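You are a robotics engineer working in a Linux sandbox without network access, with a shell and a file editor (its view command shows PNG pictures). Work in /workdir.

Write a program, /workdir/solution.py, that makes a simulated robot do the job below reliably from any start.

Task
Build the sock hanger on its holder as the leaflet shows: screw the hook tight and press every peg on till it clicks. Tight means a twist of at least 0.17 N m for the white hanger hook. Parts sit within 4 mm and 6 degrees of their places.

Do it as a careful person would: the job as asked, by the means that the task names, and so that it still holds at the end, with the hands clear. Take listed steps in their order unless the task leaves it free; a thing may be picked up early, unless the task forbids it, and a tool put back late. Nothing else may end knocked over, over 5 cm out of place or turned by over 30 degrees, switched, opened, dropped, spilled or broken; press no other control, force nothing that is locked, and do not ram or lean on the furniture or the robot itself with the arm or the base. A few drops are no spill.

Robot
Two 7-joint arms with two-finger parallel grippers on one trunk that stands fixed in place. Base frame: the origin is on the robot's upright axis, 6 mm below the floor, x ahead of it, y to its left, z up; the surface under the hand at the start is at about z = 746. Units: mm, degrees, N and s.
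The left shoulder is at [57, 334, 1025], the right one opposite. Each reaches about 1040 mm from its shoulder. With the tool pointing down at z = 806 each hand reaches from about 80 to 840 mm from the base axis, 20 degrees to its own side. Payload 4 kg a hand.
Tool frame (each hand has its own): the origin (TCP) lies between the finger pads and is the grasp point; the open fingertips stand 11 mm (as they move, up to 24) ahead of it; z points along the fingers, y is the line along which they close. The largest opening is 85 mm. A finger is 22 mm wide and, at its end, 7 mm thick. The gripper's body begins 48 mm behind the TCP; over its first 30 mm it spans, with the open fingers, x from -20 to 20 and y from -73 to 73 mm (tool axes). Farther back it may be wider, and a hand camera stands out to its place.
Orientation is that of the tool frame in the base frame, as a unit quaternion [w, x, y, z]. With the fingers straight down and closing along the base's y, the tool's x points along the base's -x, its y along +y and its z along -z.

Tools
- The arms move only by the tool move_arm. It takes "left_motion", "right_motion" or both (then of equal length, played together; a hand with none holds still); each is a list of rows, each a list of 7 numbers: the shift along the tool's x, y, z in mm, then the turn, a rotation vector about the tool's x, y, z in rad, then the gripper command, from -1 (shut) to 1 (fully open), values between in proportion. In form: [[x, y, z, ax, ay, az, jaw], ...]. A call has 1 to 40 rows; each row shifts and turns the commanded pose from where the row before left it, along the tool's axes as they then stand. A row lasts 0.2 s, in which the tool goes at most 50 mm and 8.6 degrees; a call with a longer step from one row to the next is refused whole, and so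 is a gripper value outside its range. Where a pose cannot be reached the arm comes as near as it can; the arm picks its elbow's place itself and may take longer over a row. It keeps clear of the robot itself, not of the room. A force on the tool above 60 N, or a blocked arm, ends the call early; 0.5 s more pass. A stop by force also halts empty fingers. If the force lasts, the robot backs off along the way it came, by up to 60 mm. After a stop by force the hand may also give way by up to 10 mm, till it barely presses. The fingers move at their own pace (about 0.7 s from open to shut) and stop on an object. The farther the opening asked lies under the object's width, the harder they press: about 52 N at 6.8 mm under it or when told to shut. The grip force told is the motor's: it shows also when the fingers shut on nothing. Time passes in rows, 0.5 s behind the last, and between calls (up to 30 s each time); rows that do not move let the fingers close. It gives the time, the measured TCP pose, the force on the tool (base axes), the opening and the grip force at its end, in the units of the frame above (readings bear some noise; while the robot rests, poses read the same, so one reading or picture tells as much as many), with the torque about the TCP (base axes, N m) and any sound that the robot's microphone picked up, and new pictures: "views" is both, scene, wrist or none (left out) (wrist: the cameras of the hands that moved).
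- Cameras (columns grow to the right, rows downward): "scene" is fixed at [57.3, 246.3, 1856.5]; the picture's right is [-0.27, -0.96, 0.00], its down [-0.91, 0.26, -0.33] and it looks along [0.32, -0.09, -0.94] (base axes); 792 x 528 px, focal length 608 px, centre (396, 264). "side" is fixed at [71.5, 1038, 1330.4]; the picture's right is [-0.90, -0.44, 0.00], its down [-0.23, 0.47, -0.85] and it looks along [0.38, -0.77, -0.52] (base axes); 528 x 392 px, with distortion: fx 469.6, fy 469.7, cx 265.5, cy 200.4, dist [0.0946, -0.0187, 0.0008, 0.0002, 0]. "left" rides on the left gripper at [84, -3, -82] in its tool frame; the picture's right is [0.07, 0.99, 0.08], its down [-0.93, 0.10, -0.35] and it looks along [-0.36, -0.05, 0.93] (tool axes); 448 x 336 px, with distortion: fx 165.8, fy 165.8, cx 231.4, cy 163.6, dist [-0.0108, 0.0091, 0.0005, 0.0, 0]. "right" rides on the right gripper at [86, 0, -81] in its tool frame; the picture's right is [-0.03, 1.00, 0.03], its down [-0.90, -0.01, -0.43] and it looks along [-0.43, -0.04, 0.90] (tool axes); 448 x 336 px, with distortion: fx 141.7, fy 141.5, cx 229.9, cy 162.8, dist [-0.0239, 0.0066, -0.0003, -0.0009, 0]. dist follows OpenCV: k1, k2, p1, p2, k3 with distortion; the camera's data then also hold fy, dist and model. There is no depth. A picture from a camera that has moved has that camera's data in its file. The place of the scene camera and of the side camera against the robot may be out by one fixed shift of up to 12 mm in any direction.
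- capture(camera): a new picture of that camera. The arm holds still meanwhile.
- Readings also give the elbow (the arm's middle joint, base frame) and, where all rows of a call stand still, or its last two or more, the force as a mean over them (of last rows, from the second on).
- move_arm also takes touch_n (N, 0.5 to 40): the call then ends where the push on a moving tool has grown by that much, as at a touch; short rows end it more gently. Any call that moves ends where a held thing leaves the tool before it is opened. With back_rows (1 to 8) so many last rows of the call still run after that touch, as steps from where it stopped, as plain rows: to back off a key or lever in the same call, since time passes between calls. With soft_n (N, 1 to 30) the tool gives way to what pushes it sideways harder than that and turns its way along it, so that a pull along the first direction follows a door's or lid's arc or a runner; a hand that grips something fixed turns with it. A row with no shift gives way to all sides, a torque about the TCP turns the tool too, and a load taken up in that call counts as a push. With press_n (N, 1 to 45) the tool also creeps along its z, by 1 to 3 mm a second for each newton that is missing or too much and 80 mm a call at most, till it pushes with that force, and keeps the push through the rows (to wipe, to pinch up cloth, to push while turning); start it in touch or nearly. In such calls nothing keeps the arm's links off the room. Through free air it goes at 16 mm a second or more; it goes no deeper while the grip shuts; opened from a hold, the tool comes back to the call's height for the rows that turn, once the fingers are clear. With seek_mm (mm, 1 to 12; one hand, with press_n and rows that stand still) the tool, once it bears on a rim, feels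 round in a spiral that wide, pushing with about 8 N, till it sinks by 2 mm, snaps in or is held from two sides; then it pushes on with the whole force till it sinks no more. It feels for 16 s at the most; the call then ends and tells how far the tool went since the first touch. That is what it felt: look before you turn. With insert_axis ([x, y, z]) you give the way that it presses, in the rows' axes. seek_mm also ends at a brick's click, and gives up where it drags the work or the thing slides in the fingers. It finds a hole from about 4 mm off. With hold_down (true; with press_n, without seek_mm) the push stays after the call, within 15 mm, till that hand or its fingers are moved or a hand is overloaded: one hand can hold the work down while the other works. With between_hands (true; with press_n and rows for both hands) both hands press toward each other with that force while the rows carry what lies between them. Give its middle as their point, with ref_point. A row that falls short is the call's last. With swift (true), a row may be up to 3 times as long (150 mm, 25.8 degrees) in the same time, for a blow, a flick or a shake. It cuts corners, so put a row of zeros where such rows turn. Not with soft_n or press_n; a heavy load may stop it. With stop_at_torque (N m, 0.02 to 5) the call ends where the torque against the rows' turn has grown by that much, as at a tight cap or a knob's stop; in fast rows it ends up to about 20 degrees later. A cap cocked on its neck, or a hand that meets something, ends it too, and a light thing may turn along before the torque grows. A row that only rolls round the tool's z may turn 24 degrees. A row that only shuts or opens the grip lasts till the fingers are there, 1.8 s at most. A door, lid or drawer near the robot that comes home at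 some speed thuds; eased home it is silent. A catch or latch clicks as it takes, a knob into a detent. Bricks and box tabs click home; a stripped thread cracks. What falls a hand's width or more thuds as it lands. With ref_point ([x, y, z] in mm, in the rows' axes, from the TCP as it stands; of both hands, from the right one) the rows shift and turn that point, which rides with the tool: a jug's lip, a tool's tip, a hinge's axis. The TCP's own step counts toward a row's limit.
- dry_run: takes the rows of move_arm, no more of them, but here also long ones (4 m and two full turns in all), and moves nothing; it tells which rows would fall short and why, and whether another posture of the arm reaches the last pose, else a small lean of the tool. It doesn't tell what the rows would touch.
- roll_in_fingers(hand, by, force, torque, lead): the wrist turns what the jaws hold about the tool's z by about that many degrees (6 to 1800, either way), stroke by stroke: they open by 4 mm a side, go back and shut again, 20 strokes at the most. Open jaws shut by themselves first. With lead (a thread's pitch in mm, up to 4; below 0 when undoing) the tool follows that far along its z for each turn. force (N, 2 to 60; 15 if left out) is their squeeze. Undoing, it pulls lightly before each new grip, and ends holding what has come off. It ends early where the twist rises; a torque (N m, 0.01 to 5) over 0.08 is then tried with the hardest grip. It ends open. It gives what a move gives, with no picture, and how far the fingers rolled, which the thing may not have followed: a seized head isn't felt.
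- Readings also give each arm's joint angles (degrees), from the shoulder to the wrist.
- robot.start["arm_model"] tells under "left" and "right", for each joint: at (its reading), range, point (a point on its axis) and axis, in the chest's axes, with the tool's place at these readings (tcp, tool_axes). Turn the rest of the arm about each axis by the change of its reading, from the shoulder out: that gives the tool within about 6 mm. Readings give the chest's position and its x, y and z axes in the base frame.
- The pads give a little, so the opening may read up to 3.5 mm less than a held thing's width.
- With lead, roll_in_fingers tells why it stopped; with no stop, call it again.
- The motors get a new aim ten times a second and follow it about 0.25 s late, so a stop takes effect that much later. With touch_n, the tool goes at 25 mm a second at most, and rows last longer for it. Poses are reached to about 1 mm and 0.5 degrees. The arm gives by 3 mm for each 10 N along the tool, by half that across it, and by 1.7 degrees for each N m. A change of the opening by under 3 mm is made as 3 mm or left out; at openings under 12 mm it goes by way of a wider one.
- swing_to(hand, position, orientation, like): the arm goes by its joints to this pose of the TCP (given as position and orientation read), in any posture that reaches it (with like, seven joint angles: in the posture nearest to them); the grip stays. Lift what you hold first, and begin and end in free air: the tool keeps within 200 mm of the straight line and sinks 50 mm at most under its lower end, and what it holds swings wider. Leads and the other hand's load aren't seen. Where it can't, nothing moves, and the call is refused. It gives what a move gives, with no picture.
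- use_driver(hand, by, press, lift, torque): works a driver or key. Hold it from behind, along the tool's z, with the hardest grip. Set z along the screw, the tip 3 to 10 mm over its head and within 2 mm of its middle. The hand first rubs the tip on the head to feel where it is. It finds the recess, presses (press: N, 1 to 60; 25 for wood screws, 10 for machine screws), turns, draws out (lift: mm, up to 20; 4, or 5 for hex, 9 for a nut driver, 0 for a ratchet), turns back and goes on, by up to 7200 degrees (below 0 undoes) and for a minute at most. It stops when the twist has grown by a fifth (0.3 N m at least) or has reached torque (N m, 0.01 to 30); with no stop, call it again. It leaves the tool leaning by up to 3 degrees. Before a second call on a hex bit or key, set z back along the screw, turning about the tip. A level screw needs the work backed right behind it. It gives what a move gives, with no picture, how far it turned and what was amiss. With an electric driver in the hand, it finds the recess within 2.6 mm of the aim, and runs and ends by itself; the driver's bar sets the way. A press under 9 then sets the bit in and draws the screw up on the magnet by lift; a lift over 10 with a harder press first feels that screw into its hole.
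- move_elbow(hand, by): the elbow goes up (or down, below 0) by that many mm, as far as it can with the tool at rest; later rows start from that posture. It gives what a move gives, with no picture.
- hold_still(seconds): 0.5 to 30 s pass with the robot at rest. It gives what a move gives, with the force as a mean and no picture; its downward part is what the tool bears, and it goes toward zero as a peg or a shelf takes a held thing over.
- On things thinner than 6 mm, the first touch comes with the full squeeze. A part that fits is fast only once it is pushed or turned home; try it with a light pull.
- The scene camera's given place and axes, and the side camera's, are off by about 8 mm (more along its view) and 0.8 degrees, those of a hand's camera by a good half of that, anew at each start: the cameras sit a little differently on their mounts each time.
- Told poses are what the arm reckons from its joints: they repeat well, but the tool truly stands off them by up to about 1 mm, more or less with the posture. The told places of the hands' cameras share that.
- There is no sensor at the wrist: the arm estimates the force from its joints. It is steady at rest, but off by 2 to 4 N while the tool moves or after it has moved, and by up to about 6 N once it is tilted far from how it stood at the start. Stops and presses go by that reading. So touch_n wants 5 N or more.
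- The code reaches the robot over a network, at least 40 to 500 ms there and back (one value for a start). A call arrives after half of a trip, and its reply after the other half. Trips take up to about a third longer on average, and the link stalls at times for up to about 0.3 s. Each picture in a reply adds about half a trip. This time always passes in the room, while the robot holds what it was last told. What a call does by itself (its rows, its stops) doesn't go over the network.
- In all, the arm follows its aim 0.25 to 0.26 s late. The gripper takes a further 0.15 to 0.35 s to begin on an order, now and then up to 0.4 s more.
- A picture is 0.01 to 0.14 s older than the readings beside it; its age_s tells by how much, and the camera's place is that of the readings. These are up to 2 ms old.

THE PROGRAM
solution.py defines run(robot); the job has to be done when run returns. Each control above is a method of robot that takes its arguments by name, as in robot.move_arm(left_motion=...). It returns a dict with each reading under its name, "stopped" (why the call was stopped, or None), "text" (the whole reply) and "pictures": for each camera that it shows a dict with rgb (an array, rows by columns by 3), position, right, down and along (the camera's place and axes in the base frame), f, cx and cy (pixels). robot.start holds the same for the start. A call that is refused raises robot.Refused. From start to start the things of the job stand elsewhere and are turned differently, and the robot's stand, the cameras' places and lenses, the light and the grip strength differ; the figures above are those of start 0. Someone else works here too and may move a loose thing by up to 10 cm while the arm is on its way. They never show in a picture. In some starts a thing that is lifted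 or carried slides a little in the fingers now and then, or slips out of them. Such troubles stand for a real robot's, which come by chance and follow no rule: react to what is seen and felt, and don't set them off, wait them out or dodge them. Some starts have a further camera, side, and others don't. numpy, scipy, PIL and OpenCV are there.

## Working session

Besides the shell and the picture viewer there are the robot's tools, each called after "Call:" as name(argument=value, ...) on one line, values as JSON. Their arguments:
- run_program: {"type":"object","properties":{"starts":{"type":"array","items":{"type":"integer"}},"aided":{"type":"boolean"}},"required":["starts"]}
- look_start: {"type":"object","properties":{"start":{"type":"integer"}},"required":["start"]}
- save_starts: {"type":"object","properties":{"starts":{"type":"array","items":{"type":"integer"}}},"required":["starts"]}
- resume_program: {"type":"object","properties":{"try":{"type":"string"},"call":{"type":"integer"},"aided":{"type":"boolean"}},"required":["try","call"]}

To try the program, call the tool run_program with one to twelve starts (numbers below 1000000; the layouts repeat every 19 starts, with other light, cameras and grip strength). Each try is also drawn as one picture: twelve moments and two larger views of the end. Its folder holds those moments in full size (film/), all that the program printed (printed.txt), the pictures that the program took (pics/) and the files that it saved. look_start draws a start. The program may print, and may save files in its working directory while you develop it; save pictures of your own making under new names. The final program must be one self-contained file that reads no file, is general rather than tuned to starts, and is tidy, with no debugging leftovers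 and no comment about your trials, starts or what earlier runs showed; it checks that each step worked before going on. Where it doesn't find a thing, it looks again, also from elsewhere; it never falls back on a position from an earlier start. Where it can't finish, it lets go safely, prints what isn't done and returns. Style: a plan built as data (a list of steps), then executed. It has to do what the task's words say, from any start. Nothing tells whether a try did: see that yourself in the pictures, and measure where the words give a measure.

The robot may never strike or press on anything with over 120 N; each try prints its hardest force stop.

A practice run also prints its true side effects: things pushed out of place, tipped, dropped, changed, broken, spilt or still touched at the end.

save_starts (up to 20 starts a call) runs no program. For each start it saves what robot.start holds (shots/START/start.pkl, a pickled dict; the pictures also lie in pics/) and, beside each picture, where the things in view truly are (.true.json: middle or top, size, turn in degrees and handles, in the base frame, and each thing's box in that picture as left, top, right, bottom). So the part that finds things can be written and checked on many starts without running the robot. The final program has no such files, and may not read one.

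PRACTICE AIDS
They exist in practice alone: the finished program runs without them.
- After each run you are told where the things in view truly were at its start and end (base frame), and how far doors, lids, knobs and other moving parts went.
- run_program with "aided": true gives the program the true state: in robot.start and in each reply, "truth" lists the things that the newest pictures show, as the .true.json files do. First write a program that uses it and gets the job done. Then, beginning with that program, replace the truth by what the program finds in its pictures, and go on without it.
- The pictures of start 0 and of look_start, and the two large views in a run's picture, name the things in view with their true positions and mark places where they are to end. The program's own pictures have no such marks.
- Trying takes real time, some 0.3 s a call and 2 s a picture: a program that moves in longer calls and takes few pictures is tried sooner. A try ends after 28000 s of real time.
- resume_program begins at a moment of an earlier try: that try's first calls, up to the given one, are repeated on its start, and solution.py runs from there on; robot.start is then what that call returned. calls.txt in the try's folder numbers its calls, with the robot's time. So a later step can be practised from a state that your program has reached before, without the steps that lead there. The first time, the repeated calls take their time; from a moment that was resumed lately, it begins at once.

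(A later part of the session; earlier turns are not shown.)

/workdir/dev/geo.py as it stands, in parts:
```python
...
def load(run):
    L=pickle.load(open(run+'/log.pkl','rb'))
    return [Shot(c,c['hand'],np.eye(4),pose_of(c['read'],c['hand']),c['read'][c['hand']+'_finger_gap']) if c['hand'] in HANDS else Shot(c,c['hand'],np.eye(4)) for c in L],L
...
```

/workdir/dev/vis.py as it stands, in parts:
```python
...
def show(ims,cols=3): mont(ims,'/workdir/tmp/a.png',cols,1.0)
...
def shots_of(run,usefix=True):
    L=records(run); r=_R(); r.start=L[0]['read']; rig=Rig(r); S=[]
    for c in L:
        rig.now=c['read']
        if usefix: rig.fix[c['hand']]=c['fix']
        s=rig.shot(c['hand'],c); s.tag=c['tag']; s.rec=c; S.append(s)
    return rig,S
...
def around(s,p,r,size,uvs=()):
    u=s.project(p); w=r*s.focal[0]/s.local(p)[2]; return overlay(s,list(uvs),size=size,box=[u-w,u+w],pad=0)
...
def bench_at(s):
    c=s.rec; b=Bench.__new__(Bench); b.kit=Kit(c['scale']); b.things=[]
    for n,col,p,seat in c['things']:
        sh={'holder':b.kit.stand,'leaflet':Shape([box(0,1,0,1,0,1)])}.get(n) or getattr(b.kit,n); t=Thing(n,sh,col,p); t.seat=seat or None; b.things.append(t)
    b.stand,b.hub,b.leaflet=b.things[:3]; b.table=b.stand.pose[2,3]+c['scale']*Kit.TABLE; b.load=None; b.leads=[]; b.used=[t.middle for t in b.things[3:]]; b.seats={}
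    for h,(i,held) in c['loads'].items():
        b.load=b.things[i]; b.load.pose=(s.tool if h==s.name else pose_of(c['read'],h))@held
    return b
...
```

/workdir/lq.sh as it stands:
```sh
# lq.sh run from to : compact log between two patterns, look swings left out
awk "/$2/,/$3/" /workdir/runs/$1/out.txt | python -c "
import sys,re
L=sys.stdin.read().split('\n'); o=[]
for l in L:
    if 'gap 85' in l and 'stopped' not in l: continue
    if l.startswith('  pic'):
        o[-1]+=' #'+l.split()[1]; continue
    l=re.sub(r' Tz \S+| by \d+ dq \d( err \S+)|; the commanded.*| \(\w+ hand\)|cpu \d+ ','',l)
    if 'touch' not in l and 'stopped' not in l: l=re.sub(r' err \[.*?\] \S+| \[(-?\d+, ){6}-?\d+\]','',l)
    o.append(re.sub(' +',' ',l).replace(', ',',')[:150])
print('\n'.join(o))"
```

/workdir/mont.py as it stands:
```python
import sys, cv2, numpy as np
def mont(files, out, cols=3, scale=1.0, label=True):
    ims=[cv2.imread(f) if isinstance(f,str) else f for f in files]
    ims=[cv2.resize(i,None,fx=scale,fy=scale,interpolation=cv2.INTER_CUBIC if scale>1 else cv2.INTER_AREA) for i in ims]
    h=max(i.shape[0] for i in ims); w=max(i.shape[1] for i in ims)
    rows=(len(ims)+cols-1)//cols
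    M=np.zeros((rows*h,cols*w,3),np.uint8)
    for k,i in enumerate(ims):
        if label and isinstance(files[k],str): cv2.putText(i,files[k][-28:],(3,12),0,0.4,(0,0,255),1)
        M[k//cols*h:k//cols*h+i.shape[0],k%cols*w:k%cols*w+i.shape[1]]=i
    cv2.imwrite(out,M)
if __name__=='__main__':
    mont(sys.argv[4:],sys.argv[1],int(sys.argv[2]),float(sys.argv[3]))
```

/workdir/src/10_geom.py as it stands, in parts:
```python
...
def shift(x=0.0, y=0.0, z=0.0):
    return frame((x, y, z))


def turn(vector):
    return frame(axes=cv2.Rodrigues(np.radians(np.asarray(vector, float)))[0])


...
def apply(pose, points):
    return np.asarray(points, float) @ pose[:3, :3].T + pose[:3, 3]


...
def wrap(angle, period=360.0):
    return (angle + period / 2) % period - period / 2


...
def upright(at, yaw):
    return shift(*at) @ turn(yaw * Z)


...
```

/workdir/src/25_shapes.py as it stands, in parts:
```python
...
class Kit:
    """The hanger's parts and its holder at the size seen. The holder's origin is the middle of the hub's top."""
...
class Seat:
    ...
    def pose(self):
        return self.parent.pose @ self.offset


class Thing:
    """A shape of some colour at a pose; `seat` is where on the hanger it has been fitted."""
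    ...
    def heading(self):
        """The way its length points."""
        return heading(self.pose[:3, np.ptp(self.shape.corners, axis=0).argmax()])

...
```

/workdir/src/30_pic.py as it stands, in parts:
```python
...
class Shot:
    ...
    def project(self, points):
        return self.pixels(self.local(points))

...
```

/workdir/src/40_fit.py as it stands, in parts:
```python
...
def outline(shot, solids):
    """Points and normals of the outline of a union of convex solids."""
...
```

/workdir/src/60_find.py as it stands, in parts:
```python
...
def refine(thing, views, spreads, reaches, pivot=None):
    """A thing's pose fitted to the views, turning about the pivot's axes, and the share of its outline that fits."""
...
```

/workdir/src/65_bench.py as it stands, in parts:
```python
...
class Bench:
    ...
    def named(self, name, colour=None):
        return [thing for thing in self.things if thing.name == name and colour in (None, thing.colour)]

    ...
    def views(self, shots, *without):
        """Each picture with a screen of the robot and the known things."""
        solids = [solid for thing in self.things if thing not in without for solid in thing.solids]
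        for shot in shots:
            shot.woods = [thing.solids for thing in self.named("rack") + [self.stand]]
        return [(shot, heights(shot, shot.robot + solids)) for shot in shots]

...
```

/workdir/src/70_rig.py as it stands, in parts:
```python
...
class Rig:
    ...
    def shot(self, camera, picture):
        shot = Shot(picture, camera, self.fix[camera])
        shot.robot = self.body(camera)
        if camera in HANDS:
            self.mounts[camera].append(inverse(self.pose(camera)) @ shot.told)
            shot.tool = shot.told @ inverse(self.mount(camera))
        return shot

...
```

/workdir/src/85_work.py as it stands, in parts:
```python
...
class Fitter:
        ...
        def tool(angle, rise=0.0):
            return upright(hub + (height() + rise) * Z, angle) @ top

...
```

```bash
cd /workdir && cat src/40_fit.py; sed -n '/^class Kit/,/^class Thing/p' src/25_shapes.py; cat dev/vis.py
```

```text
# ---------------------------------------------------------------- fitting shapes to pictures

FINE = 3


def contour(shot, local, fine):
    return cv2.convexHull(np.round(((shot.pixels(local) + 0.5) * fine - 0.5) * 16).astype(np.int32))


def cover(shot, solids):
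    """Mask of convex solids, FINE times finer than the picture."""
    mask = np.zeros(shot.size[::-1] * FINE, np.uint8)
    for local in map(shot.local, solids):
        if local[:, 2].min() > 5:
            cv2.fillConvexPoly(mask, contour(shot, local, FINE), 1, shift=4)
    return mask


def heights(shot, solids):
    """A screen: for each pixel the top of the highest solid there, which may hide all that is lower; else zero."""
    image = np.zeros(shot.size[::-1], np.float32)
    for solid in sorted(solids, key=lambda points: points[:, 2].max()):
        local = shot.local(solid)
        if local[:, 2].mean() > 10:
            cv2.fillConvexPoly(image, contour(shot, local, 1), solid[:, 2].max(), shift=4)
    return image


def lookup(image, uv, fine=1):
    cells = np.clip(((uv + 0.5) * fine).astype(int), 0, np.array(image.shape[::-1]) - 1)
    return image[cells[..., 1], cells[..., 0]]


def trace(shot, loop, pitch=1.5):
    """Points evenly spaced in the picture along a closed loop, with their outward normals there."""
    loop = np.vstack([loop, loop[:1]])
    uv = shot.project(loop)
    way = np.r_[0, np.cumsum(np.linalg.norm(np.diff(uv, axis=0), axis=1) + 1e-9)]
    at = np.arange(pitch / 2, way[-1], pitch)
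    edge = np.searchsorted(way, at) - 1
    step = loop[edge + 1] - loop[edge]
    points = loop[edge] + step * ((at - way[edge]) / np.diff(way)[edge])[:, None]
    along = unit(shot.project(points + 0.01 * step) - shot.project(points))
    sense = np.sign((uv[:-1, 0] * uv[1:, 1] - uv[1:, 0] * uv[:-1, 1]).sum())
    return points, sense * along[:, ::-1] * [1, -1]


def outline(shot, solids):
    """Points and normals of the outline of a union of convex solids."""
    traces = [trace(shot, solid[cv2.convexHull(shot.project(solid).astype(np.float32), returnPoints=False)[:, 0]])
              for solid in solids]
    points, normals = (np.vstack(part) for part in zip(*traces))
    uv, own = shot.project(points), cover(shot, solids)
    keep = lookup(own, uv + normals, FINE) + lookup(own, uv + 2.5 * normals, FINE) == 0
    return points[keep], normals[keep]


def in_sight(shot, points, normals, screen):
    """Those outline points that nothing in the screen hides."""
    local = shot.local(points)
    uv = shot.pixels(local)
    keep = shot.shows(uv, 4) & (local[:, 2] > 20)
    for reach in (-2.5, 0, 2.5):
        keep &= lookup(screen, uv + reach * normals) < points[:, 2] + 1
    return points[keep], normals[keep]


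class Edges:
    """Where the picture's edges of a colour lie along the normals of outline points."""

    STEP = 0.5

    def __init__(self, shot, points, normals, colour, reach):
        self.shot, self.asked = shot, len(points)
        offsets = np.arange(-reach - 2, reach + 2.01, self.STEP)
        uv = shot.project(points)
        line = uv[:, None] + offsets[:, None] * normals[:, None]
        rgb, paint = sample(shot.rgb, line), sample(shot.paint(colour), line)
        change = np.roll(rgb, 1, 1) - np.roll(rgb, -1, 1)
        light = change.mean(2)
        tint = np.linalg.norm(change - light[..., None], axis=2)
        inside, outside = np.roll(paint, 3, 1), np.roll(paint, -3, 1)
        if colour == "white":
            slope, gate = np.hypot(light, tint), inside * np.where(light > 0, 1.0, 0.5)
        elif colour == "plastic":
            slope, gate = np.hypot(light, 2 * tint), ramp(inside - outside, -0.4, 0.6)
        elif colour == "black":
            slope, gate = np.maximum(-light, 0), ramp(np.roll(rgb.max(2), 3, 1), 140, 90)
        else:
            slope, gate = np.hypot(0.35 * light, tint), ramp(inside - outside, 0.1, 0.6)
        peak = (slope >= np.roll(slope, 1, 1)) & (slope > np.roll(slope, -1, 1)) & (np.abs(offsets) <= reach)
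        score = peak * gate * np.sqrt(np.maximum(slope - 3, 0)) * (1 - 0.5 * (offsets / reach) ** 2)
        rows = np.flatnonzero(score.max(1, initial=0) > 0.6)
        best = score[rows].argmax(1)
        around = best[:, None] + np.arange(-2, 3)
        weights = np.maximum(slope[rows[:, None], around] - 0.6 * slope[rows, best][:, None], 0)
        self.offsets = (weights * offsets[around]).sum(1) / weights.sum(1)
        self.points, self.normals = points[rows], normals[rows]
        self.found = uv[rows] + self.offsets[:, None] * self.normals

    def misfit(self, local):
        """Pixels by which the points, given in the camera's frame, stand outside the found edges."""
        return ((self.shot.pixels(local) - self.found) * self.normals).sum(1)


def solve(misfit, values, spreads, width):
    """A robust Gauss-Newton step; `spreads` say how far each value may stray from zero."""
    spreads, errors = np.asarray(spreads, float), misfit(values)
    slopes = np.stack([(misfit(values + step) - errors) * 1e3 for step in np.diag(spreads * 1e-3)], 1)
    strayed, move = values / spreads, np.zeros(len(values))
    for scale in (4, 2, 1, 1, 1):
        weighted = slopes.T / (1 + ((errors + slopes @ move) / (scale * width)) ** 2) ** 2
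        move = -np.linalg.solve(weighted @ slopes + np.eye(len(values)), weighted @ errors + strayed)
    return values + move * spreads


def adjust(features, place, spreads, views, reaches, camera=lambda values, shot: shot.pose):
    """Move a model till its outlines lie on the edges in the (shot, screen) views.

    `place(values)` is the model's pose, `camera(values, shot)` the camera's, and `features(shot, pose)` lists the
    outlines as (points, normals, colour); black ones belong to the hand. Each view may be off a little, and each
    colour may bleed a little. Gives the values and the share of the outlines that found an edge.
    """
    count = len(spreads)
    spreads = np.r_[spreads, [0.35] * 3 * len(views), [0.25] * 3]
    values = np.zeros(len(spreads))
    for reach in reaches:
        pose, found = place(values[:count]), []
        for view, (shot, screen) in enumerate(views):
            shot.pose = camera(values[:count], shot)
            for kind, (points, normals, colour) in enumerate(features(shot, pose)):
                edges = Edges(shot, *((points, normals) if colour == "black" else in_sight(shot, points, normals, screen)),
                              colour, reach)
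                found.append((edges, view, kind, None if colour == "black" else apply(np.linalg.inv(pose), edges.points)))

        def misfit(trial):
            model, offsets, bleeds = place(trial[:count]), trial[count:-3].reshape(-1, 3), trial[-3:]
            eyes = [inverse(camera(trial[:count], shot)) for shot, _ in views]
            return np.concatenate([
                edges.misfit(apply(eyes[view], edges.points if own is None else apply(model, own) + offsets[view])) + bleeds[kind]
                for edges, view, kind, own in found])

        values = solve(misfit, values, spreads, max(0.4, reach / 4))
    return values[:count], (np.abs(misfit(values)) < 0.9).sum() / max(sum(edges.asked for edges, *_ in found), 8)


class Kit:
    """The hanger's parts and its holder at the size seen. The holder's origin is the middle of the hub's top."""

    HUB_RADIUS, POST_RADIUS, BASE_RADIUS, BASE_TOP, TABLE = 41.0, 120.3, 133.0, -106.8, -117.2
    PINS, RING_HEIGHT, RING_RADIUS, WIRE, CAP_FLAT = (78.3, 124.8), 79.8, 26.5, 4.3, 11.25

    def __init__(self, scale):
        self.scale = scale
        self.stand = Shape([drum(self.BASE_RADIUS, self.TABLE, self.BASE_TOP, 72), drum(22, self.BASE_TOP, -25)]
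                           + [apply(turn(60 * k * Z), drum(5.1, self.BASE_TOP, -23.3, x=self.POST_RADIUS)) for k in range(6)], scale, 4)
        self.hub = Shape([drum(self.HUB_RADIUS, -25, 0, 48), drum(7.3, 0, 16)], scale)
        self.arm = Shape([box(0, 7.9, -7.2, 7.2, 0, 22), box(7.9, 134.8, -4, 4, 0, 12.5),
                          np.vstack([box(7.9, 24, -4, 4, 0, 22), box(48, 49, -4, 4, 0, 12.5)])]
                         + [drum(2.6, 12.5, 21.1, 12, x) for x in self.PINS], scale)
        wings = [np.vstack([box(7.5, 10.5, -17.8, -6.8, -35, -34.7), box(0, 5.6, -17.8, -6.8, -62.1, -62)]) * [side, 1, 1]
                 for side in (1, -1)]
        self.peg = Shape([np.vstack([drum(6.5, -15.3, -1.3, 20), circle(5.2, 0, 20)]), box(-2.6, 2.6, -13.7, 0, -8, -2.9),
                          box(-1.8, 1.8, -13.7, -10.9, -62, -8),
                          np.vstack([box(-5.6, 5.6, -17.8, -6.8, -62.1, -62), box(-3, 3, -17.8, -6.8, -89, -88)])]
                         + wings, scale)
        self.hook = Shape([drum(37, 0, 3.1, 36), np.vstack([drum(14.3, 3.1, 19, 20), circle(5.8, 25, 20)])]
                          + self._wire(), scale)
        self.rack = Shape([box(-73.3, 73.3, -47, 47, 0, 23)], scale, 5)
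        self.hub_face = scale * self._hub_face()

    def _wire(self):
        angles = np.radians(np.linspace(-119, 101, 12))
        ring = self.RING_RADIUS * np.c_[np.sin(angles), 0 * angles, np.cos(angles)] + self.RING_HEIGHT * Z
        line = np.vstack([24 * Z, 45.7 * Z, ring])
        section = circle(self.WIRE, 0, 10)
        loops = [point + section[:, :1] * np.cross(Y, way) + section[:, 1:2] * Y
                 for point, way in zip(line, unit(np.gradient(line, axis=0)))]
        return [np.vstack(pair) for pair in zip(loops, loops[1:])]

    def _hub_face(self):
        mouth = np.arcsin(4.7 / self.HUB_RADIUS)
        rim = np.linspace(mouth, np.pi / 3 - mouth, 9)
        slot = [(27, -4.7, 0), (27, -7.8, 0), (18, -7.8, 0), (18, 7.8, 0), (27, 7.8, 0), (27, 4.7, 0)]
        sixth = np.vstack([slot, self.HUB_RADIUS * np.c_[np.cos(rim), np.sin(rim), 0 * rim]])
        return np.vstack([apply(turn(60 * k * Z), sixth) for k in range(6)])

    def arm_seat(self, slot):
        """An arm's place against the hub."""
        return turn(60 * slot * Z) @ shift(18.6 * self.scale, 0, -22.3 * self.scale)

    def rack_places(self):
        """For each hole of a rack, the two ways in which a peg may stand there."""
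        return [[upright(self.scale * np.array([x, y, 92.5]), yaw) @ shift(y=12.3 * self.scale) for yaw in (0, 180)]
                for x in (-53, 0, 53) for y in (-26.5, 26.5)]

    def peg_seat(self, pin):
        """A peg's place against its arm."""
        return shift(self.PINS[pin] * self.scale, 0, 27.8 * self.scale)


class Seat:
    """A part's place on the thing that takes it."""

    def __init__(self, parent, offset):
        self.parent, self.offset, self.clicked = parent, offset, False

    @property
    def pose(self):
        return self.parent.pose @ self.offset


class Thing:
import sys,pickle,glob,time,json
sys.path[:0]=['/workdir','/workdir/dev']
from mont import mont
for _f in sorted(glob.glob('/workdir/src/*.py')): exec(compile(open(_f).read(),_f,'exec'))
np.set_printoptions(suppress=True,precision=2,linewidth=170)
def pose_of(r,h):
    q=r[h+'_orientation']; return frame(r[h+'_position'],Rotation.from_quat([*q[1:],q[0]]).as_matrix())
def overlay(shot,uvs,size=560,box=None,pad=12):
    allp=np.vstack([u for u in uvs if len(u)]) if box is None else np.array(box,float)
    allp=np.clip(allp,0,shot.size-1)
    lo=allp.min(0)-pad; hi=allp.max(0)+pad; w=(hi-lo).max(); lo=(lo+hi)/2-w/2; s=size/w
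    M=np.array([[s,0,-lo[0]*s],[0,s,-lo[1]*s]])
    m=cv2.warpAffine(np.clip(shot.rgb,0,255).astype(np.uint8)[...,::-1],M,(size,size),flags=cv2.INTER_CUBIC)
    for uv,col in zip(uvs,[(0,0,255),(255,0,0),(0,255,0),(255,0,255)]*9):
        for u in uv: cv2.circle(m,tuple(int(x) for x in np.round((u-lo)*s*4)),4,col,-1,cv2.LINE_AA,2)
    return m
def show(ims,cols=3): mont(ims,'/workdir/tmp/a.png',cols,1.0)
class _R: pass
def records(run):
    f=open((glob.glob(f'/workdir/runs/{run}/log.pks')+glob.glob(f'/workdir/runs/{run}*/log.pks'))[0],'rb'); L=[]
    while True:
        try: L.append(pickle.load(f))
        except EOFError: return L
def shots_of(run,usefix=True):
    L=records(run); r=_R(); r.start=L[0]['read']; rig=Rig(r); S=[]
    for c in L:
        rig.now=c['read']
        if usefix: rig.fix[c['hand']]=c['fix']
        s=rig.shot(c['hand'],c); s.tag=c['tag']; s.rec=c; S.append(s)
    return rig,S
def pic(s,i=''):
    m=np.clip(s.rgb,0,255).astype(np.uint8)[...,::-1].copy(); cv2.putText(m,f'{i} {s.tag}',(3,12),0,0.45,(0,0,255),1); return m
def calibrated(run):
    rig,S=shots_of(run); cal=pickle.load(open(f'/workdir/runs/{run}/cal.pkl','rb'))
    for s in S:
        if s.name in cal: s.pose=s.told@cal[s.name][2]
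    return rig,S,cal['left'][0],(cal['left'][1]+cal['right'][1])/2
def tri(obs):
    A=np.zeros((3,3)); b=np.zeros(3)
    for s,uv in obs:
        d=s.rays(np.array(uv,float)); M=np.eye(3)-np.outer(d,d); A+=M; b+=M@s.pose[:3,3]
    return np.linalg.solve(A,b)
RUNS=[r.split('/')[-2] for r in sorted(glob.glob('/workdir/runs/*/cal.pkl'))]
def best_shots(S,p,n):
    ok=[s for s in S if s.name in HANDS and s.shows(s.project(p),15) and lookup(heights(s,s.robot),s.project(p))==0]
    return sorted(ok,key=lambda s:np.linalg.norm(s.local(p)))[:n]
def around(s,p,r,size,uvs=()):
    u=s.project(p); w=r*s.focal[0]/s.local(p)[2]; return overlay(s,list(uvs),size=size,box=[u-w,u+w],pad=0)
def sub(f,a,b,n=1):
    s=open(f).read(); assert a in s,(f,a); open(f,'w').write(s.replace(a,b) if n==0 else s.replace(a,b,n))
def bench_at(s):
    c=s.rec; b=Bench.__new__(Bench); b.kit=Kit(c['scale']); b.things=[]
    for n,col,p,seat in c['things']:
        sh={'holder':b.kit.stand,'leaflet':Shape([box(0,1,0,1,0,1)])}.get(n) or getattr(b.kit,n); t=Thing(n,sh,col,p); t.seat=seat or None; b.things.append(t)
    b.stand,b.hub,b.leaflet=b.things[:3]; b.table=b.stand.pose[2,3]+c['scale']*Kit.TABLE; b.load=None; b.leads=[]; b.used=[t.middle for t in b.things[3:]]; b.seats={}
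    for h,(i,held) in c['loads'].items():
        b.load=b.things[i]; b.load.pose=(s.tool if h==s.name else pose_of(c['read'],h))@held
    return b
def drawn(s,i='',k=1.0,paint=None):
    m=np.clip(s.rgb,0,255).astype(np.uint8)[...,::-1].copy()
    b=bench_at(s) if 'things' in s.rec else None
    if paint:
        if b: b.views([s])
        m=(np.dstack([s.paint(paint)]*3)*255).astype(np.uint8)
    k*=448/m.shape[1]; m=cv2.resize(m,None,fx=k,fy=k,interpolation=cv2.INTER_CUBIC)
    for t in (b.things[3:] if b else []):
        try: P,N=in_sight(s,*outline(s,t.solids),b.views([s],t)[0][1])
        except Exception: continue
        for u in s.project(P)[::3]: cv2.circle(m,tuple(int(x) for x in (u+.5)*k),0 if k<1.3 else 1,(0,0,255),-1)
    cv2.putText(m,f'{i} {s.tag}',(3,12),0,0.45,(0,0,255),1); return m
def state(run,i=-1):
    rig,S=shots_of(run); s=S[i]; b=bench_at(s); rig.now=s.rec['read']; rig.aim={h:rig.pose(h) for h in HANDS}
    H=[x for x in S if x.tag=='look' and 'things' not in x.rec]
    for x in H: x.pose=x.told@rig.fix[x.name]
    b.leaflet,b.face=find_leaflet(H,b.stand.pose[:3,3],b.table); b.things[2]=b.leaflet
    return rig,S,b,Mover(rig,b)
def full_state(run,i):
    rig,S,b,m=state(run,i); b.used=[t.middle for t in bench_at([s for s in S if 'things' in s.rec][0]).things[3:]]
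    b.seats={"teal":[Seat(b.hub,b.kit.arm_seat(k)) for k in range(6)],"plastic":[Seat(b.hub,upright(8.5*b.kit.scale*Z,y)) for y in range(0,360,20)]}
    cols=peg_colours([s for s in S if s.tag=='look' and 'things' not in s.rec],b.face)
    for kind in('arm','hook','peg'):
        if kind=='peg' and all(a.seat for a in b.named('arm')):
            for pin,c in enumerate(cols): b.seats[c]=[Seat(a,b.kit.peg_seat(pin)) for a in b.named('arm')]
        for t in b.named(kind):
            if t.seat: t.seat=min(b.free_seats(t.colour),key=lambda s:sum(apart(s.pose,t.pose))); t.seat.clicked=kind=='peg'
    return rig,S,b,m
```

```bash
cd /workdir && cat > tmp/k1.py <<'E'
exec(open('dev/vis.py').read())
ims=[]
for run,idx in (('037_start122',[145,147,148,149]),('037_start125',[147,148,150,151]),('037_start125',[141,137,138,139])):
    rig,S=shots_of(run)
    for i in idx:
        s=S[i]; j=max(i,148) if run.endswith('122') else (max(i,150) if i>146 else i)
        b=bench_at(S[j])
        t=b.load if b.load else min(b.named('peg'),key=lambda t:np.linalg.norm(t.middle-S[j].tool[:3,3]))
        P,N=outline(s,t.solids)
        m=around(s,apply(t.pose,[0,-8,-25]),42,380,[s.project(P)[::2]]); cv2.putText(m,f'{i} {s.tag}',(3,12),0,0.45,(0,0,255),1); ims.append(m)
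show(ims,4)
E
OMP_NUM_THREADS=1 python tmp/k1.py
```

```text
(no output)
```

View /workdir/tmp/a.png

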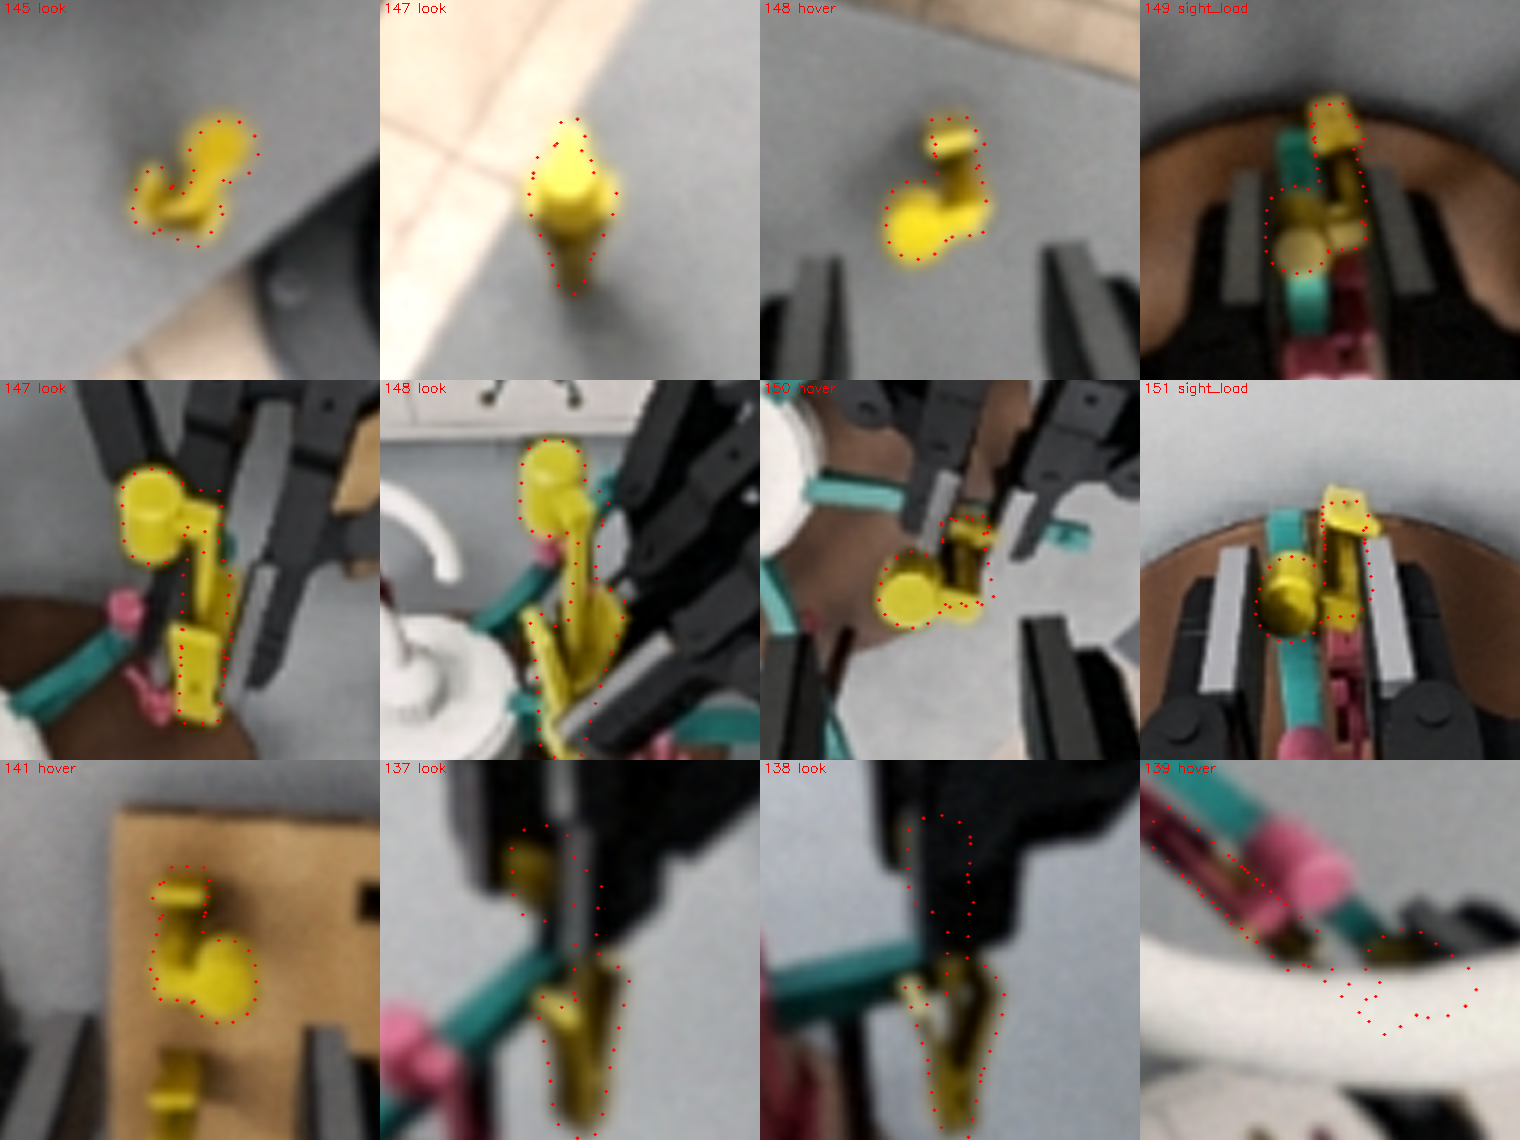

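```bash
cd /workdir && cat dev/rec.py; cat tmp/m11.py; cat src/10_geom.py | sed -n '1,200p' | grep -n "def \|import" 
```

```text
import pickle, sys, time, traceback
_out=sys.stdout
sys.stdout=open('out.txt','w',buffering=1)
LOG=[]; TRUTH=[]
def r1(v): return np.round(v,1).tolist()
def six(a,b): d=inverse(a)@b; return r1(np.r_[d[:3,3],turn_of(d)])
_note=Rig._note; NC=[0]
def note_(self,r): NC[0]+=1; _note(self,r)
Rig._note=note_
def capture_(self,camera):
    NC[0]+=1; r=self.robot.capture(camera=camera); TRUTH[:]=r.get('truth') or []
    return self.shot(camera,r['pictures'][camera])
Rig.capture=capture_
def terr(th):
    c=[t for t in TRUTH if th.name in t['name']]
    if not c: return ''
    t=min(c,key=lambda t:np.linalg.norm(t['centre']-th.middle)); return f"true{r1(th.pose[:3,:3].T@(t['centre']-th.middle))} {wrap(t['yaw']-heading(th.pose[:3,0])):.0f} t{t.get('tilt','')}"
_shot=Rig.shot
def shot_(self,camera,picture):
    J=getattr(self,'job',None)
    c=dict(picture); c.update(hand=camera,tag=sys._getframe(2).f_code.co_name,fix=self.fix[camera],truth=list(TRUTH),read={k:v for k,v in self.now.items() if k not in('pictures','text')})
    if J and J.fitter: c.update(things=[(t.name,t.colour,t.pose,t.seat is not None) for t in J.bench.things],scale=J.bench.kit.scale,loads={h:(J.bench.things.index(l[0]),l[1]) for h,l in J.mover.loads.items() if l[0] in J.bench.things})
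    with open('log.pks','ab') as f: pickle.dump(c,f)
    print(f'  pic {len(LOG)} {c["tag"]}'); LOG.append(0)
    return _shot(self,camera,picture)
Rig.shot=shot_
_swing=Rig.swing
def swing_(self,hand,pose,q,*a):
    q0=self.joints(hand); t0=self.now['clock']; r=_swing(self,hand,pose,q,*a); L=self.now
    print(f'  {t0:.0f}-{L["clock"]:.0f} swing{a or ""} {hand[0]} {np.round(pose[:3,3]).astype(int)} by {np.abs(q-q0).max():.0f} dq {np.abs(q-self.joints(hand)).max():.0f} err {apart(self.pose(hand),pose)[0]:.1f} gap {self.gap(hand)}',np.round(q).astype(int).tolist(),r or '',*[l for l in L['text'].split('\n') if l.startswith('heard')]); return r
Rig.swing=swing_
_move=Rig.move
def move_(self,hand,poses,*a,**k):
    r=_move(self,hand,poses,*a,**k); L=self.now
    print(f'  {L["clock"]:.0f} move {hand[0]} {np.round(poses[-1][:3,3]).astype(int)} err {r1(self.pose(hand)[:3,3]-poses[-1][:3,3])} {apart(self.pose(hand),poses[-1])[1]:.1f} F{L[hand+"_ft_force"]} Tz {L[hand+"_ft_torque"][2]} gap {self.gap(hand)}',*[f'{x}={y}' for x,y in k.items() if x not in('step','rest','angle','insert_axis')],(r or '')[:44],*[l for l in L['text'].split('\n') if l.startswith('heard')]); return r
Rig.move=move_
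_adjust=adjust; ADJ=[]
def adjust(*a,**k):
    v,q=_adjust(*a,**k); ADJ.append((v,q)); return v,q
def watch(cls,name,tell):
    f=getattr(cls,name)
    def g(self,*a,**k):
        ADJ.clear(); r=None
        try:
            r=f(self,*a,**k); return r
        finally:
            try: print(' >',name,tell(self,r,*a),*[f'{r1(v)} q{q:.2f}' for v,q in ADJ[:3] if name not in('take_stock','choose','search_round')])
            except Exception as e: print(' >',name,'?',repr(e))
    setattr(cls,name,g)
watch(Fitter,'confirm',lambda s,r,t,h:terr(t))
watch(Fitter,'sight_load',lambda s,r,h,*a:(setattr(s.mover.loads[h][0],'pose',r.tool@s.mover.loads[h][1]),terr(s.mover.loads[h][0]))[1])
watch(Fitter,'sight',lambda s,r,t,shots:f'skew {s.bench.skew(t):.1f} {terr(t)}' if t.name=='arm' else '')
watch(Fitter,'lower',lambda s,r,c,seat:f'{r} {six(seat,s.load_pose(c.hand))}')
watch(Fitter,'check',lambda s,r,t,shots:f'{terr(t)}')
watch(Fitter,'press',lambda s,r,h,most,*a:f'{most} {s.rig.clicked()} {r1(r)}')
def tell(r): return 'SHOVE' if not r.hand else f'{r.hand} at {r1(r.thing.middle)} to {r1(r.seat.pose[:3,3])} {r.seat.parent.name} tilt {angle_between((r.seat.pose@r.grasp.pose)[:3,2],-Z):.0f} w {r.grasp.width:.0f}'
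watch(Planner,'choose',lambda s,r,*a:tell(r))
watch(Planner,'hold',lambda s,r,*a:tell(r))
watch(Fitter,'twist',lambda s,r,*a:f'{r[0]:.0f} {r[1]:.2f}')
watch(Bench,'search_round',lambda s,r,*a:f'{r1(a[0])} {s.missing()} {s.things[-1].name} {terr(s.things[-1])} {s.things[-1].seat is not None}')
watch(Bench,'take_stock',lambda s,r,*a:s.missing())
_init=Job.__init__
def init_(self,robot): _init(self,robot); self.rig.job=self; globals()['JOB']=self
Job.__init__=init_
def _step(s):
    def do(job,*a): print('STEP',s.what,job.attempt,f'cpu {time.process_time():.0f} call {NC[0]}')
    def do2(job,*a):
        do(job,*a)
        try: return getattr(Job,s.do.__name__)(job,*a)
        except POOR_PICTURE: print('CRASH',traceback.format_exc()[-700:].replace('\n',' | ')); raise
    return s._replace(do=do2)
PLAN=[_step(s) for s in PLAN]
_run=run
def run(robot):
    try: _run(robot)
    except Exception: print('CRASH',traceback.format_exc()[-900:].replace('\n',' | '))
    for l in open('out.txt'):
        if l[:4] in('Coul','Not ','CRAS','The '): _out.write(l[:900 if l[1]=='R' else 130].rstrip()+'\n')
import glob,re,sys,collections
H=collections.defaultdict(collections.Counter)
for d in sorted(glob.glob('/workdir/runs/'+sys.argv[1])):
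    step='';w='';last=None;sl=''
    for l in open(d+'/out.txt'):
        if l.startswith('STEP'):
            if last and 'peg' in step:
                m=re.search(r'true(\[.*?\]) (\S+) t(\d+)',last)
                if m and abs(eval(m[1])[0])<20:
                    H['w13' if w<15 else 'w20'][int(m[2])]+=1; H['tilt'][int(m[3])]+=1
                    if abs(int(m[2]))>=3 or int(m[3])>=3: print(d[-12:],step[14:26],w,last[8:45],'|',sl[13:80].strip())
            step=l;last=None
        if '> choose' in l and 'tilt' in l: w=int(l.split()[-1])
        if '> check' in l: last=l
        if '> sight_load' in l: sl=l
for k,v in H.items(): print(k,sorted(v.items()))
6:import heapq
7:import itertools
8:from collections import Counter, namedtuple
9:from contextlib import suppress
10:from functools import cached_property, lru_cache
11:from operator import itemgetter
13:import cv2
14:import numpy as np
15:from scipy import ndimage
16:from scipy.optimize import linear_sum_assignment
17:from scipy.sparse.csgraph import connected_components
18:from scipy.spatial import ConvexHull, cKDTree
19:from scipy.spatial.transform import Rotation
31:def unit(v):
35:def frame(at=(0, 0, 0), axes=np.eye(3)):
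41:def shift(x=0.0, y=0.0, z=0.0):
45:def turn(vector):
49:def nudge(six):
53:def inverse(pose):
57:def apply(pose, points):
61:def turn_of(pose):
65:def heading(v):
69:def wrap(angle, period=360.0):
73:def angle_between(a, b):
77:def apart(a, b):
82:def between(a, b, share):
88:def upright(at, yaw):
```

```bash
cd /workdir && cat > tmp/k2.py <<'E'
exec(open('dev/vis.py').read())
D=[]
for run in sorted(glob.glob('runs/037*'))+sorted(glob.glob('runs/036*'))[:7]:
    run=run[5:]; rig,S=shots_of(run); n=0
    for i,s in enumerate(S):
        if s.tag in('hover','sight_load') and 'things' in s.rec:
            b=bench_at(s)
            if s.tag=='hover':
                t=min(b.things[3:],key=lambda t:np.linalg.norm(t.pose[:3,3]-apply(s.tool,17*Z)+45*Z))
                if t.seat: continue
            else: t=b.load
            if t is None or t.name!='peg': continue
            c=[x for x in s.rec['truth'] if 'peg' in x['name'] and np.linalg.norm(x['centre']-t.middle)<5]
            if not c: continue
            e=wrap(c[0]['yaw']-heading(t.pose[:3,0])); n+=1
            if abs(e)>3 or n%8<2:
                v=b.views([s],t)[0]
                D.append((run,i,s.tag,{k:s.rec[k] for k in s.rec if k not in('things','truth')},v[1].astype(np.float16),s.woods,t.colour,t.pose,b.kit.scale,e))
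pickle.dump(D,open('tmp/k2.pkl','wb')); print(len(D),[(d[0][-3:],d[1],d[2][0],round(d[-1])) for d in D if abs(d[-1])>3])
E
OMP_NUM_THREADS=1 python tmp/k2.py; sed -n '/^class Thing/,$p' src/25_shapes.py; cat src/30_pic.py
```

```text
89 [('120', 244, 'h', 4), ('122', 95, 'h', -8), ('122', 96, 's', -4), ('122', 148, 'h', 10), ('122', 149, 's', 8), ('125', 150, 'h', -19), ('125', 151, 's', -17), ('129', 67, 'h', -8)]
class Thing:
    """A shape of some colour at a pose; `seat` is where on the hanger it has been fitted."""

    def __init__(self, name, shape, colour, pose):
        self.name, self.shape, self.colour, self.pose, self.seat = name, shape, colour, pose, None

    @property
    def solids(self):
        return placed(self.pose, self.shape.solids)

    @property
    def middle(self):
        return apply(self.pose, self.shape.middle)

    @property
    def heading(self):
        """The way its length points."""
        return heading(self.pose[:3, np.ptp(self.shape.corners, axis=0).argmax()])

    def sits_in(self, seat):
        return np.less(apart(self.pose, seat.pose), {"arm": (4, 6), "hook": (11, 15), "peg": (4, 4.5)}[self.name]).all()

    def overlaps(self, other):
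        return any(a.shape.distance(apply(inverse(a.pose) @ b.pose, b.shape.core)).min() < 0 for a, b in ((self, other), (other, self)))


# ---------------------------------------------------------------- pictures

HUES = {"teal": (180, 32, 0.24), "yellow": (45, 25, 0.38), "pink": (343, 31, 0.18), "wood": (22, 24, 0.32),
        "warm": (10, 55, 0.28)}


def ramp(value, low, high):
    return np.clip((value - low) / (high - low), 0, 1)


def sample(image, uv):
    """The image at pixel places of any array shape."""
    flat = np.asarray(uv, np.float32).reshape(-1, 2)
    grid = np.resize(flat, (len(flat) // 1024 + 1, 1024, 2))
    out = cv2.remap(image, grid[..., 0], grid[..., 1], cv2.INTER_LINEAR, borderMode=cv2.BORDER_REPLICATE)
    return out.reshape((-1,) + image.shape[2:])[:len(flat)].reshape(uv.shape[:-1] + image.shape[2:])


class Shot:
    """One picture with its camera; `fix` corrects the camera's told place."""

    def __init__(self, picture, name, fix):
        self.name, self.tool, self.robot, self.woods = name, None, [], []
        left, _, right = np.linalg.svd(np.c_[picture["right"], picture["down"], picture["along"]])
        self.told = frame(picture["position"], left @ right)
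        self.pose = self.told @ fix
        self.focal = np.array([picture["f"], picture.get("fy", picture["f"])])
        self.centre = np.array([picture["cx"], picture["cy"]]) - 0.5
        self.dist = np.array(picture.get("dist", np.zeros(5)), float)
        self.size = np.array(picture["rgb"].shape[1::-1])
        self.rgb = self._balanced(np.asarray(picture["rgb"], np.float32))
        self._paints = {}

    @staticmethod
    def _balanced(rgb):
        pixels = rgb[::3, ::3].reshape(-1, 3)
        pixels = pixels[(pixels.min(1) > 50) & (pixels.max(1) < 250)]
        tints = np.log(pixels) - np.log(pixels).mean(1, keepdims=True)
        cast = np.zeros(3, np.float32)
        for width in (0.22, 0.15, 0.1):
            greys = tints[np.linalg.norm(tints - cast, axis=1) < width]
            cast = np.median(greys, 0) if len(greys) > 100 else cast
        return rgb * np.exp(-cast)

    def paint(self, colour):
        """How well each pixel fits a colour, from 0 to 1."""
        if colour not in self._paints:
            self._paints[colour] = self._paint(colour).astype(np.float32)
        return self._paints[colour]

    def _paint(self, colour):
        rgb = cv2.GaussianBlur(self.rgb, (0, 0), 0.5)
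        hue, sat, val = cv2.split(cv2.cvtColor(rgb, cv2.COLOR_RGB2HSV))
        if colour == "black":
            return ramp(val, 75, 35)
        if colour == "white":
            return ramp(sat, 0.34, 0.2) * ramp(val, 40, 90)
        if colour == "plastic":
            warmth = (rgb @ [0.5, 0.5, -1]) / (val + 60)
            grey = self.paint("white") > 0.5
            table = grey & (cv2.blur(warmth, (5, 5)) < np.percentile(warmth[grey], 30) + 0.07)
            light, warm = (self._over_table(image, table) for image in (np.log(val + 20), warmth))
            return self.paint("white") * ramp(warm, 0.18, 0.13) * np.maximum(ramp(light, 0.06, 0.2), ramp(warm, 0.01, 0.03))
        middle, width, least = HUES[colour]
        fit = ramp(np.abs(wrap(hue - middle)), width + 4, width - 4) * ramp(sat, least - 0.1, least + 0.1) * ramp(sat * val, 8, 20)
        if colour in ("yellow", "pink"):
            fit *= self._over_wood((rgb[..., 1] - rgb[..., 2]) / (rgb[..., 0] + 40) - 0.2, 1 if colour == "yellow" else -1)
        return fit

    def _over_table(self, image, table):
        """By how much the image exceeds the table's pixels round each pixel."""
        nearest = ndimage.distance_transform_edt(~table[4::8, 4::8], return_distances=False, return_indices=True)
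        ground = ndimage.median_filter(cv2.blur(image, (3, 3))[4::8, 4::8][tuple(nearest)], 15)
        return image - cv2.resize(ground, tuple(self.size))

    def _over_wood(self, yellowness, way):
        """How clearly each pixel is more yellow (way 1) or less (way -1) than the wood that lies behind it."""
        level = np.full(yellowness.shape, -0.12 if way > 0 else 0.0)
        for solids in self.woods:
            patch = heights(self, solids) > 0
            wooden = patch & (self.paint("warm") > 0.5)
            if wooden.sum() > 50:
                level[ndimage.binary_dilation(patch, iterations=3)] = max(np.percentile(way * yellowness[wooden], 55), 0)
        return ramp(way * yellowness - level, 0.02, 0.09)

    def pixels(self, local):
        x, y = np.moveaxis(np.clip(local[..., :2] / np.maximum(local[..., 2:], 1.0), -3, 3), -1, 0)
        k1, k2, p1, p2, k3 = self.dist
        r2 = np.minimum(x * x + y * y, (((self.size / 2 + 40) / self.focal) ** 2).sum())
        bulge = 1 + r2 * (k1 + r2 * (k2 + r2 * k3))
        bent = np.stack([x * bulge + 2 * p1 * x * y + p2 * (r2 + 2 * x * x),
                         y * bulge + 2 * p2 * x * y + p1 * (r2 + 2 * y * y)], -1)
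        return bent * self.focal + self.centre

    def local(self, points):
        return (points - self.pose[:3, 3]) @ self.pose[:3, :3]

    def project(self, points):
        return self.pixels(self.local(points))

    def shows(self, uv, margin=2.0):
        return ((uv > margin) & (uv < self.size - 1 - margin)).all(-1)

    def rays(self, uv):
        uv = np.asarray(uv, float)
        local = np.concatenate([(uv - self.centre) / self.focal, np.ones(uv.shape[:-1] + (1,))], -1)
        for _ in range(8):
            local[..., :2] += (uv - self.pixels(local)) / self.focal
        return unit(local @ self.pose[:3, :3].T)

    def on_level(self, uv, height):
        rays, eye = self.rays(uv), self.pose[:3, 3]
        return eye + rays * (height - eye[2]) / np.minimum(rays[..., 2:], -1e-3)
```

```bash
cd /workdir && cat > tmp/k3.py <<'E'
exec(open('dev/vis.py').read())
D=pickle.load(open('tmp/k2.pkl','rb')); kits={}
rig,_=shots_of('037_start121'); del _
def cases(tag):
    for run,i,tg,c,scr,woods,col,pose,sc,e in D:
        if tg!=tag: continue
        rig.now=c['read']; rig.fix[c['hand']]=c['fix']; s=rig.shot(c['hand'],c); s.woods=woods
        if sc not in kits: kits[sc]=Kit(sc)
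        yield run,i,s,[(s,scr.astype(np.float32))],Thing('peg',kits[sc].peg,col,pose),e
if __name__=='__main__':
  for tag in('hover','sight_load'):
    for name,spr,reach in (('5',5,[6,4,2.5,1.5]),('20',20,[6,4,2.5,1.5]),('20 long',20,[6,4,3,3,2.5,2,1.5,1.5])):
        out={}
        for run,i,s,v,t,e in list(cases(tag))[::2]:
            p0=t.pose
            for d in(-16,-8,0,8,16):
                t.pose=p0@shift(0,-4,0)@turn((e+d)*Z)@shift(0,4,0)
                if tag=='hover': p,q=refine(t,v,[4,4,.5,2,.5,spr],reach,upright(t.middle,t.heading))
                else: p,q=refine(t,v,[1.5,1.5,.2,.3,2,spr],reach,t.pose@shift(0,-4,-8))
                out.setdefault(d,[]).append(wrap(heading(p[:3,0])-heading(p0[:3,0])-e))
        print(tag,name,*[f'| {d}: {np.mean(x):.1f}±{np.std(x):.1f}' for d,x in out.items()])
E
OMP_NUM_THREADS=1 python tmp/k3.py; sh lq.sh 037_start122 'inner peg 5 0' 'inner peg 6' | cut -c1-150 | grep -v "move\|swing" | head -20
```

```text
hover 5 | -16: -12.4±11.0 | -8: -4.7±8.0 | 0: -0.4±0.9 | 8: 4.0±7.7 | 16: 10.8±10.9
hover 20 | -16: -3.5±12.1 | -8: -2.4±8.4 | 0: -0.5±1.3 | 8: 1.4±8.0 | 16: 2.4±11.9
hover 20 long | -16: -3.4±12.1 | -8: -2.4±8.3 | 0: -0.5±1.1 | 8: 1.5±8.2 | 16: 2.7±11.8
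sight_load 5 | -16: -11.7±3.3 | -8: -3.6±1.5 | 0: 0.3±1.2 | 8: 5.0±2.4 | 16: 13.2±4.3
sight_load 20 | -16: -0.4±2.2 | -8: 0.1±1.9 | 0: 0.6±2.6 | 8: 2.9±6.6 | 16: 6.8±9.8
sight_load 20 long | -16: -0.0±2.9 | -8: 1.1±5.7 | 0: 1.4±4.1 | 8: 2.7±6.6 | 16: 6.6±9.9
STEP press on inner peg 5 0 call 589
 > choose right at [358.9,-201.2,784.1] to [549.7,101.7,853.9] arm tilt 0 w 19
 > confirm true[1.6,-0.3,0.9] 2 t0 [0.8,-0.3,-0.0,-0.3,-0.0,-0.5] q0.94
Could not press on inner peg 5 yet: FORCED
STEP press on inner peg 5 1 call 602
 > search_round [551.9,96.7,829.0] [] peg true[1.3,-0.0,1.0] -8 t3 False
 > choose left at [551.8,95.6,813.0] to [469.0,-33.0,853.9] arm tilt 0 w 19
 > confirm true[1.0,-0.5,1.0] -6 t3 [-0.3,0.4,0.0,0.7,-0.0,-1.5] q0.69
 > sight_load true[0.0,1.0,1.2] -4 t2 [0.0,0.2,-0.0,-0.0,0.6,0.0] q0.72
 > sight skew -0.0 true[0.2,0.8,-0.1] 0 t0 [0.1,-0.1,-0.1] q0.87
 > lower True [0.5,0.3,0.8,-0.2,0.1,-0.0]
 > press 48.0 True [4.2,-4.1,22.4]
 > sight skew 0.9 true[0.2,0.7,-0.1] 0 t0 [-0.3,0.2,1.1] q0.90
 > check true[0.0,1.0,0.8] -6 t0 [-0.3,0.2,1.1] q0.90
STEP press on inner peg 6 0 call 645
```

```bash
cd /workdir && cat > tmp/k4.py <<'E'
__name__='x'; exec(open('tmp/k3.py').read())
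ds=[-24,-16,-8,0,8,16,24]
for tag in('hover','sight_load'):
    E=[];Q=[]
    for run,i,s,v,t,e in cases(tag):
        p0=t.pose; E.append([]); Q.append([])
        for d in ds:
            t.pose=p0@shift(0,-4,0)@turn((e+d)*Z)@shift(0,4,0)
            if tag=='hover': p,q=refine(t,v,[4,4,.5,2,2,12],[4,2.5,1.5,1.5],upright(t.middle,t.heading))
            else: p,q=refine(t,v,[1.5,1,1,1.5,2,12],[4,2.5,1.5,1.5],t.pose@shift(0,-4,-8))
            E[-1].append(wrap(heading(p[:3,0])-heading(p0[:3,0])-e)); Q[-1].append(q)
        if abs(e)>3 or len(E)%6==0: print(run,i,round(e),np.round(E[-1]).astype(int),np.round(Q[-1],2))
    E,Q=np.array(E),np.array(Q)
    print(tag,np.percentile(E,[10,50,90],axis=0),np.median(Q,0)); print(np.sort(np.round(E[np.arange(len(E)),Q.argmax(1)]).astype(int)))
E
OMP_NUM_THREADS=1 python tmp/k4.py
```

```text
037_start120 244 4 [0 0 0 1 1 1 2] [0.85 0.88 0.88 0.88 0.88 0.84 0.84]
037_start122 52 3 [-5 -3 -2 -1  0  1  2] [0.82 0.82 0.83 0.83 0.83 0.82 0.83]
037_start122 95 -8 [-8 -4 -1  0  1  3 18] [0.62 0.62 0.72 0.79 0.77 0.73 0.55]
037_start122 148 10 [-10  -7  -5  -4   1   4   7] [0.78 0.82 0.84 0.88 0.87 0.8  0.69]
037_start123 79 -1 [-4 -2 -1  0  1  1  4] [0.84 0.85 0.88 0.89 0.89 0.92 0.89]
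037_start125 141 0 [-4  0  2  4  5  6  9] [0.44 0.54 0.6  0.54 0.54 0.7  0.56]
037_start125 150 -19 [-10  -4  -1   0   2   3   4] [0.61 0.78 0.76 0.77 0.85 0.83 0.86]
037_start127 96 -1 [-76 -69 -52  -8  49  64  71] [0.53 0.57 0.74 0.85 0.75 0.55 0.5 ]
037_start129 50 1 [-4 -2 -2 -1  0  0  3] [0.93 0.97 0.95 0.97 0.97 0.98 0.97]
037_start129 67 -8 [-21  -7  -3  -1   7  10  23] [0.14 0.33 0.28 0.29 0.29 0.43 0.28]
037_start131 73 0 [-1  0  0  0  1  1  1] [0.94 0.91 0.91 0.91 0.93 0.9  0.92]
036_start105 52 -1 [-2 -1  0  0  1  1  2] [0.81 0.82 0.83 0.84 0.83 0.83 0.8 ]
036_start107 77 -1 [-1  0  0  0  0  1  1] [0.91 0.92 0.92 0.92 0.92 0.94 0.87]
036_start110 57 0 [-4 -3 -2 -1 -1  0 22] [0.79 0.86 0.84 0.88 0.88 0.89 0.52]
hover [[-15.74  -4.31  -2.36  -1.56  -0.93  -0.63   0.11]
 [ -3.07  -1.92  -1.09  -0.51   0.14   0.82   2.92]
 [ -0.73  -0.03   0.35   1.62   4.32   5.6   22.28]] [0.84 0.86 0.87 0.88 0.87 0.86 0.81]
[-8 -4 -3 -3 -2 -2 -2 -2 -2 -2 -2 -2 -2 -2 -1 -1 -1 -1 -1 -1 -1 -1 -1 -1 -1  0  0  0  0  0  0  0  0  0  0  0  0  0  1  1  1  1  1  1  1  1  1  2  2  2  2  3  4  5  6 10]
037_start122 96 -4 [-4 -2 -1  0  1  5 17] [0.79 0.81 0.81 0.83 0.8  0.74 0.57]
037_start122 149 8 [-4 -1 -1  0  1 10 19] [0.9  0.87 0.89 0.89 0.86 0.66 0.63]
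037_start123 77 -1 [-3 -2 -2 -2 -1 -1 23] [0.82 0.83 0.83 0.83 0.82 0.83 0.52]
037_start125 151 -17 [-4 -3 -2 -2  4 17 20] [0.71 0.7  0.7  0.7  0.49 0.57 0.57]
037_start128 70 0 [-3 -2 -2 -1  0  0  2] [0.62 0.71 0.75 0.72 0.74 0.79 0.74]
036_start105 62 1 [-4 -2 -2 -2 -1  0 11] [0.76 0.76 0.8  0.76 0.76 0.77 0.38]
036_start108 60 0 [-2 -1  0  1  1  1  2] [0.9  0.88 0.93 0.96 0.94 0.94 0.93]
sight_load [[-22.83  -4.88  -2.66  -1.58  -0.71   0.14   1.48]
 [ -3.99  -1.85  -1.14  -0.02   1.1    3.69  13.75]
 [ -1.46  -0.31   0.37   1.53   6.89  17.04  25.63]] [0.66 0.73 0.75 0.75 0.76 0.73 0.57]
[-6 -4 -4 -3 -3 -2 -2 -2 -2 -2 -2 -1 -1 -1 -1  0  0  0  0  0  0  0  1  1  2  2  2  3  3  4  6 14 25]
```

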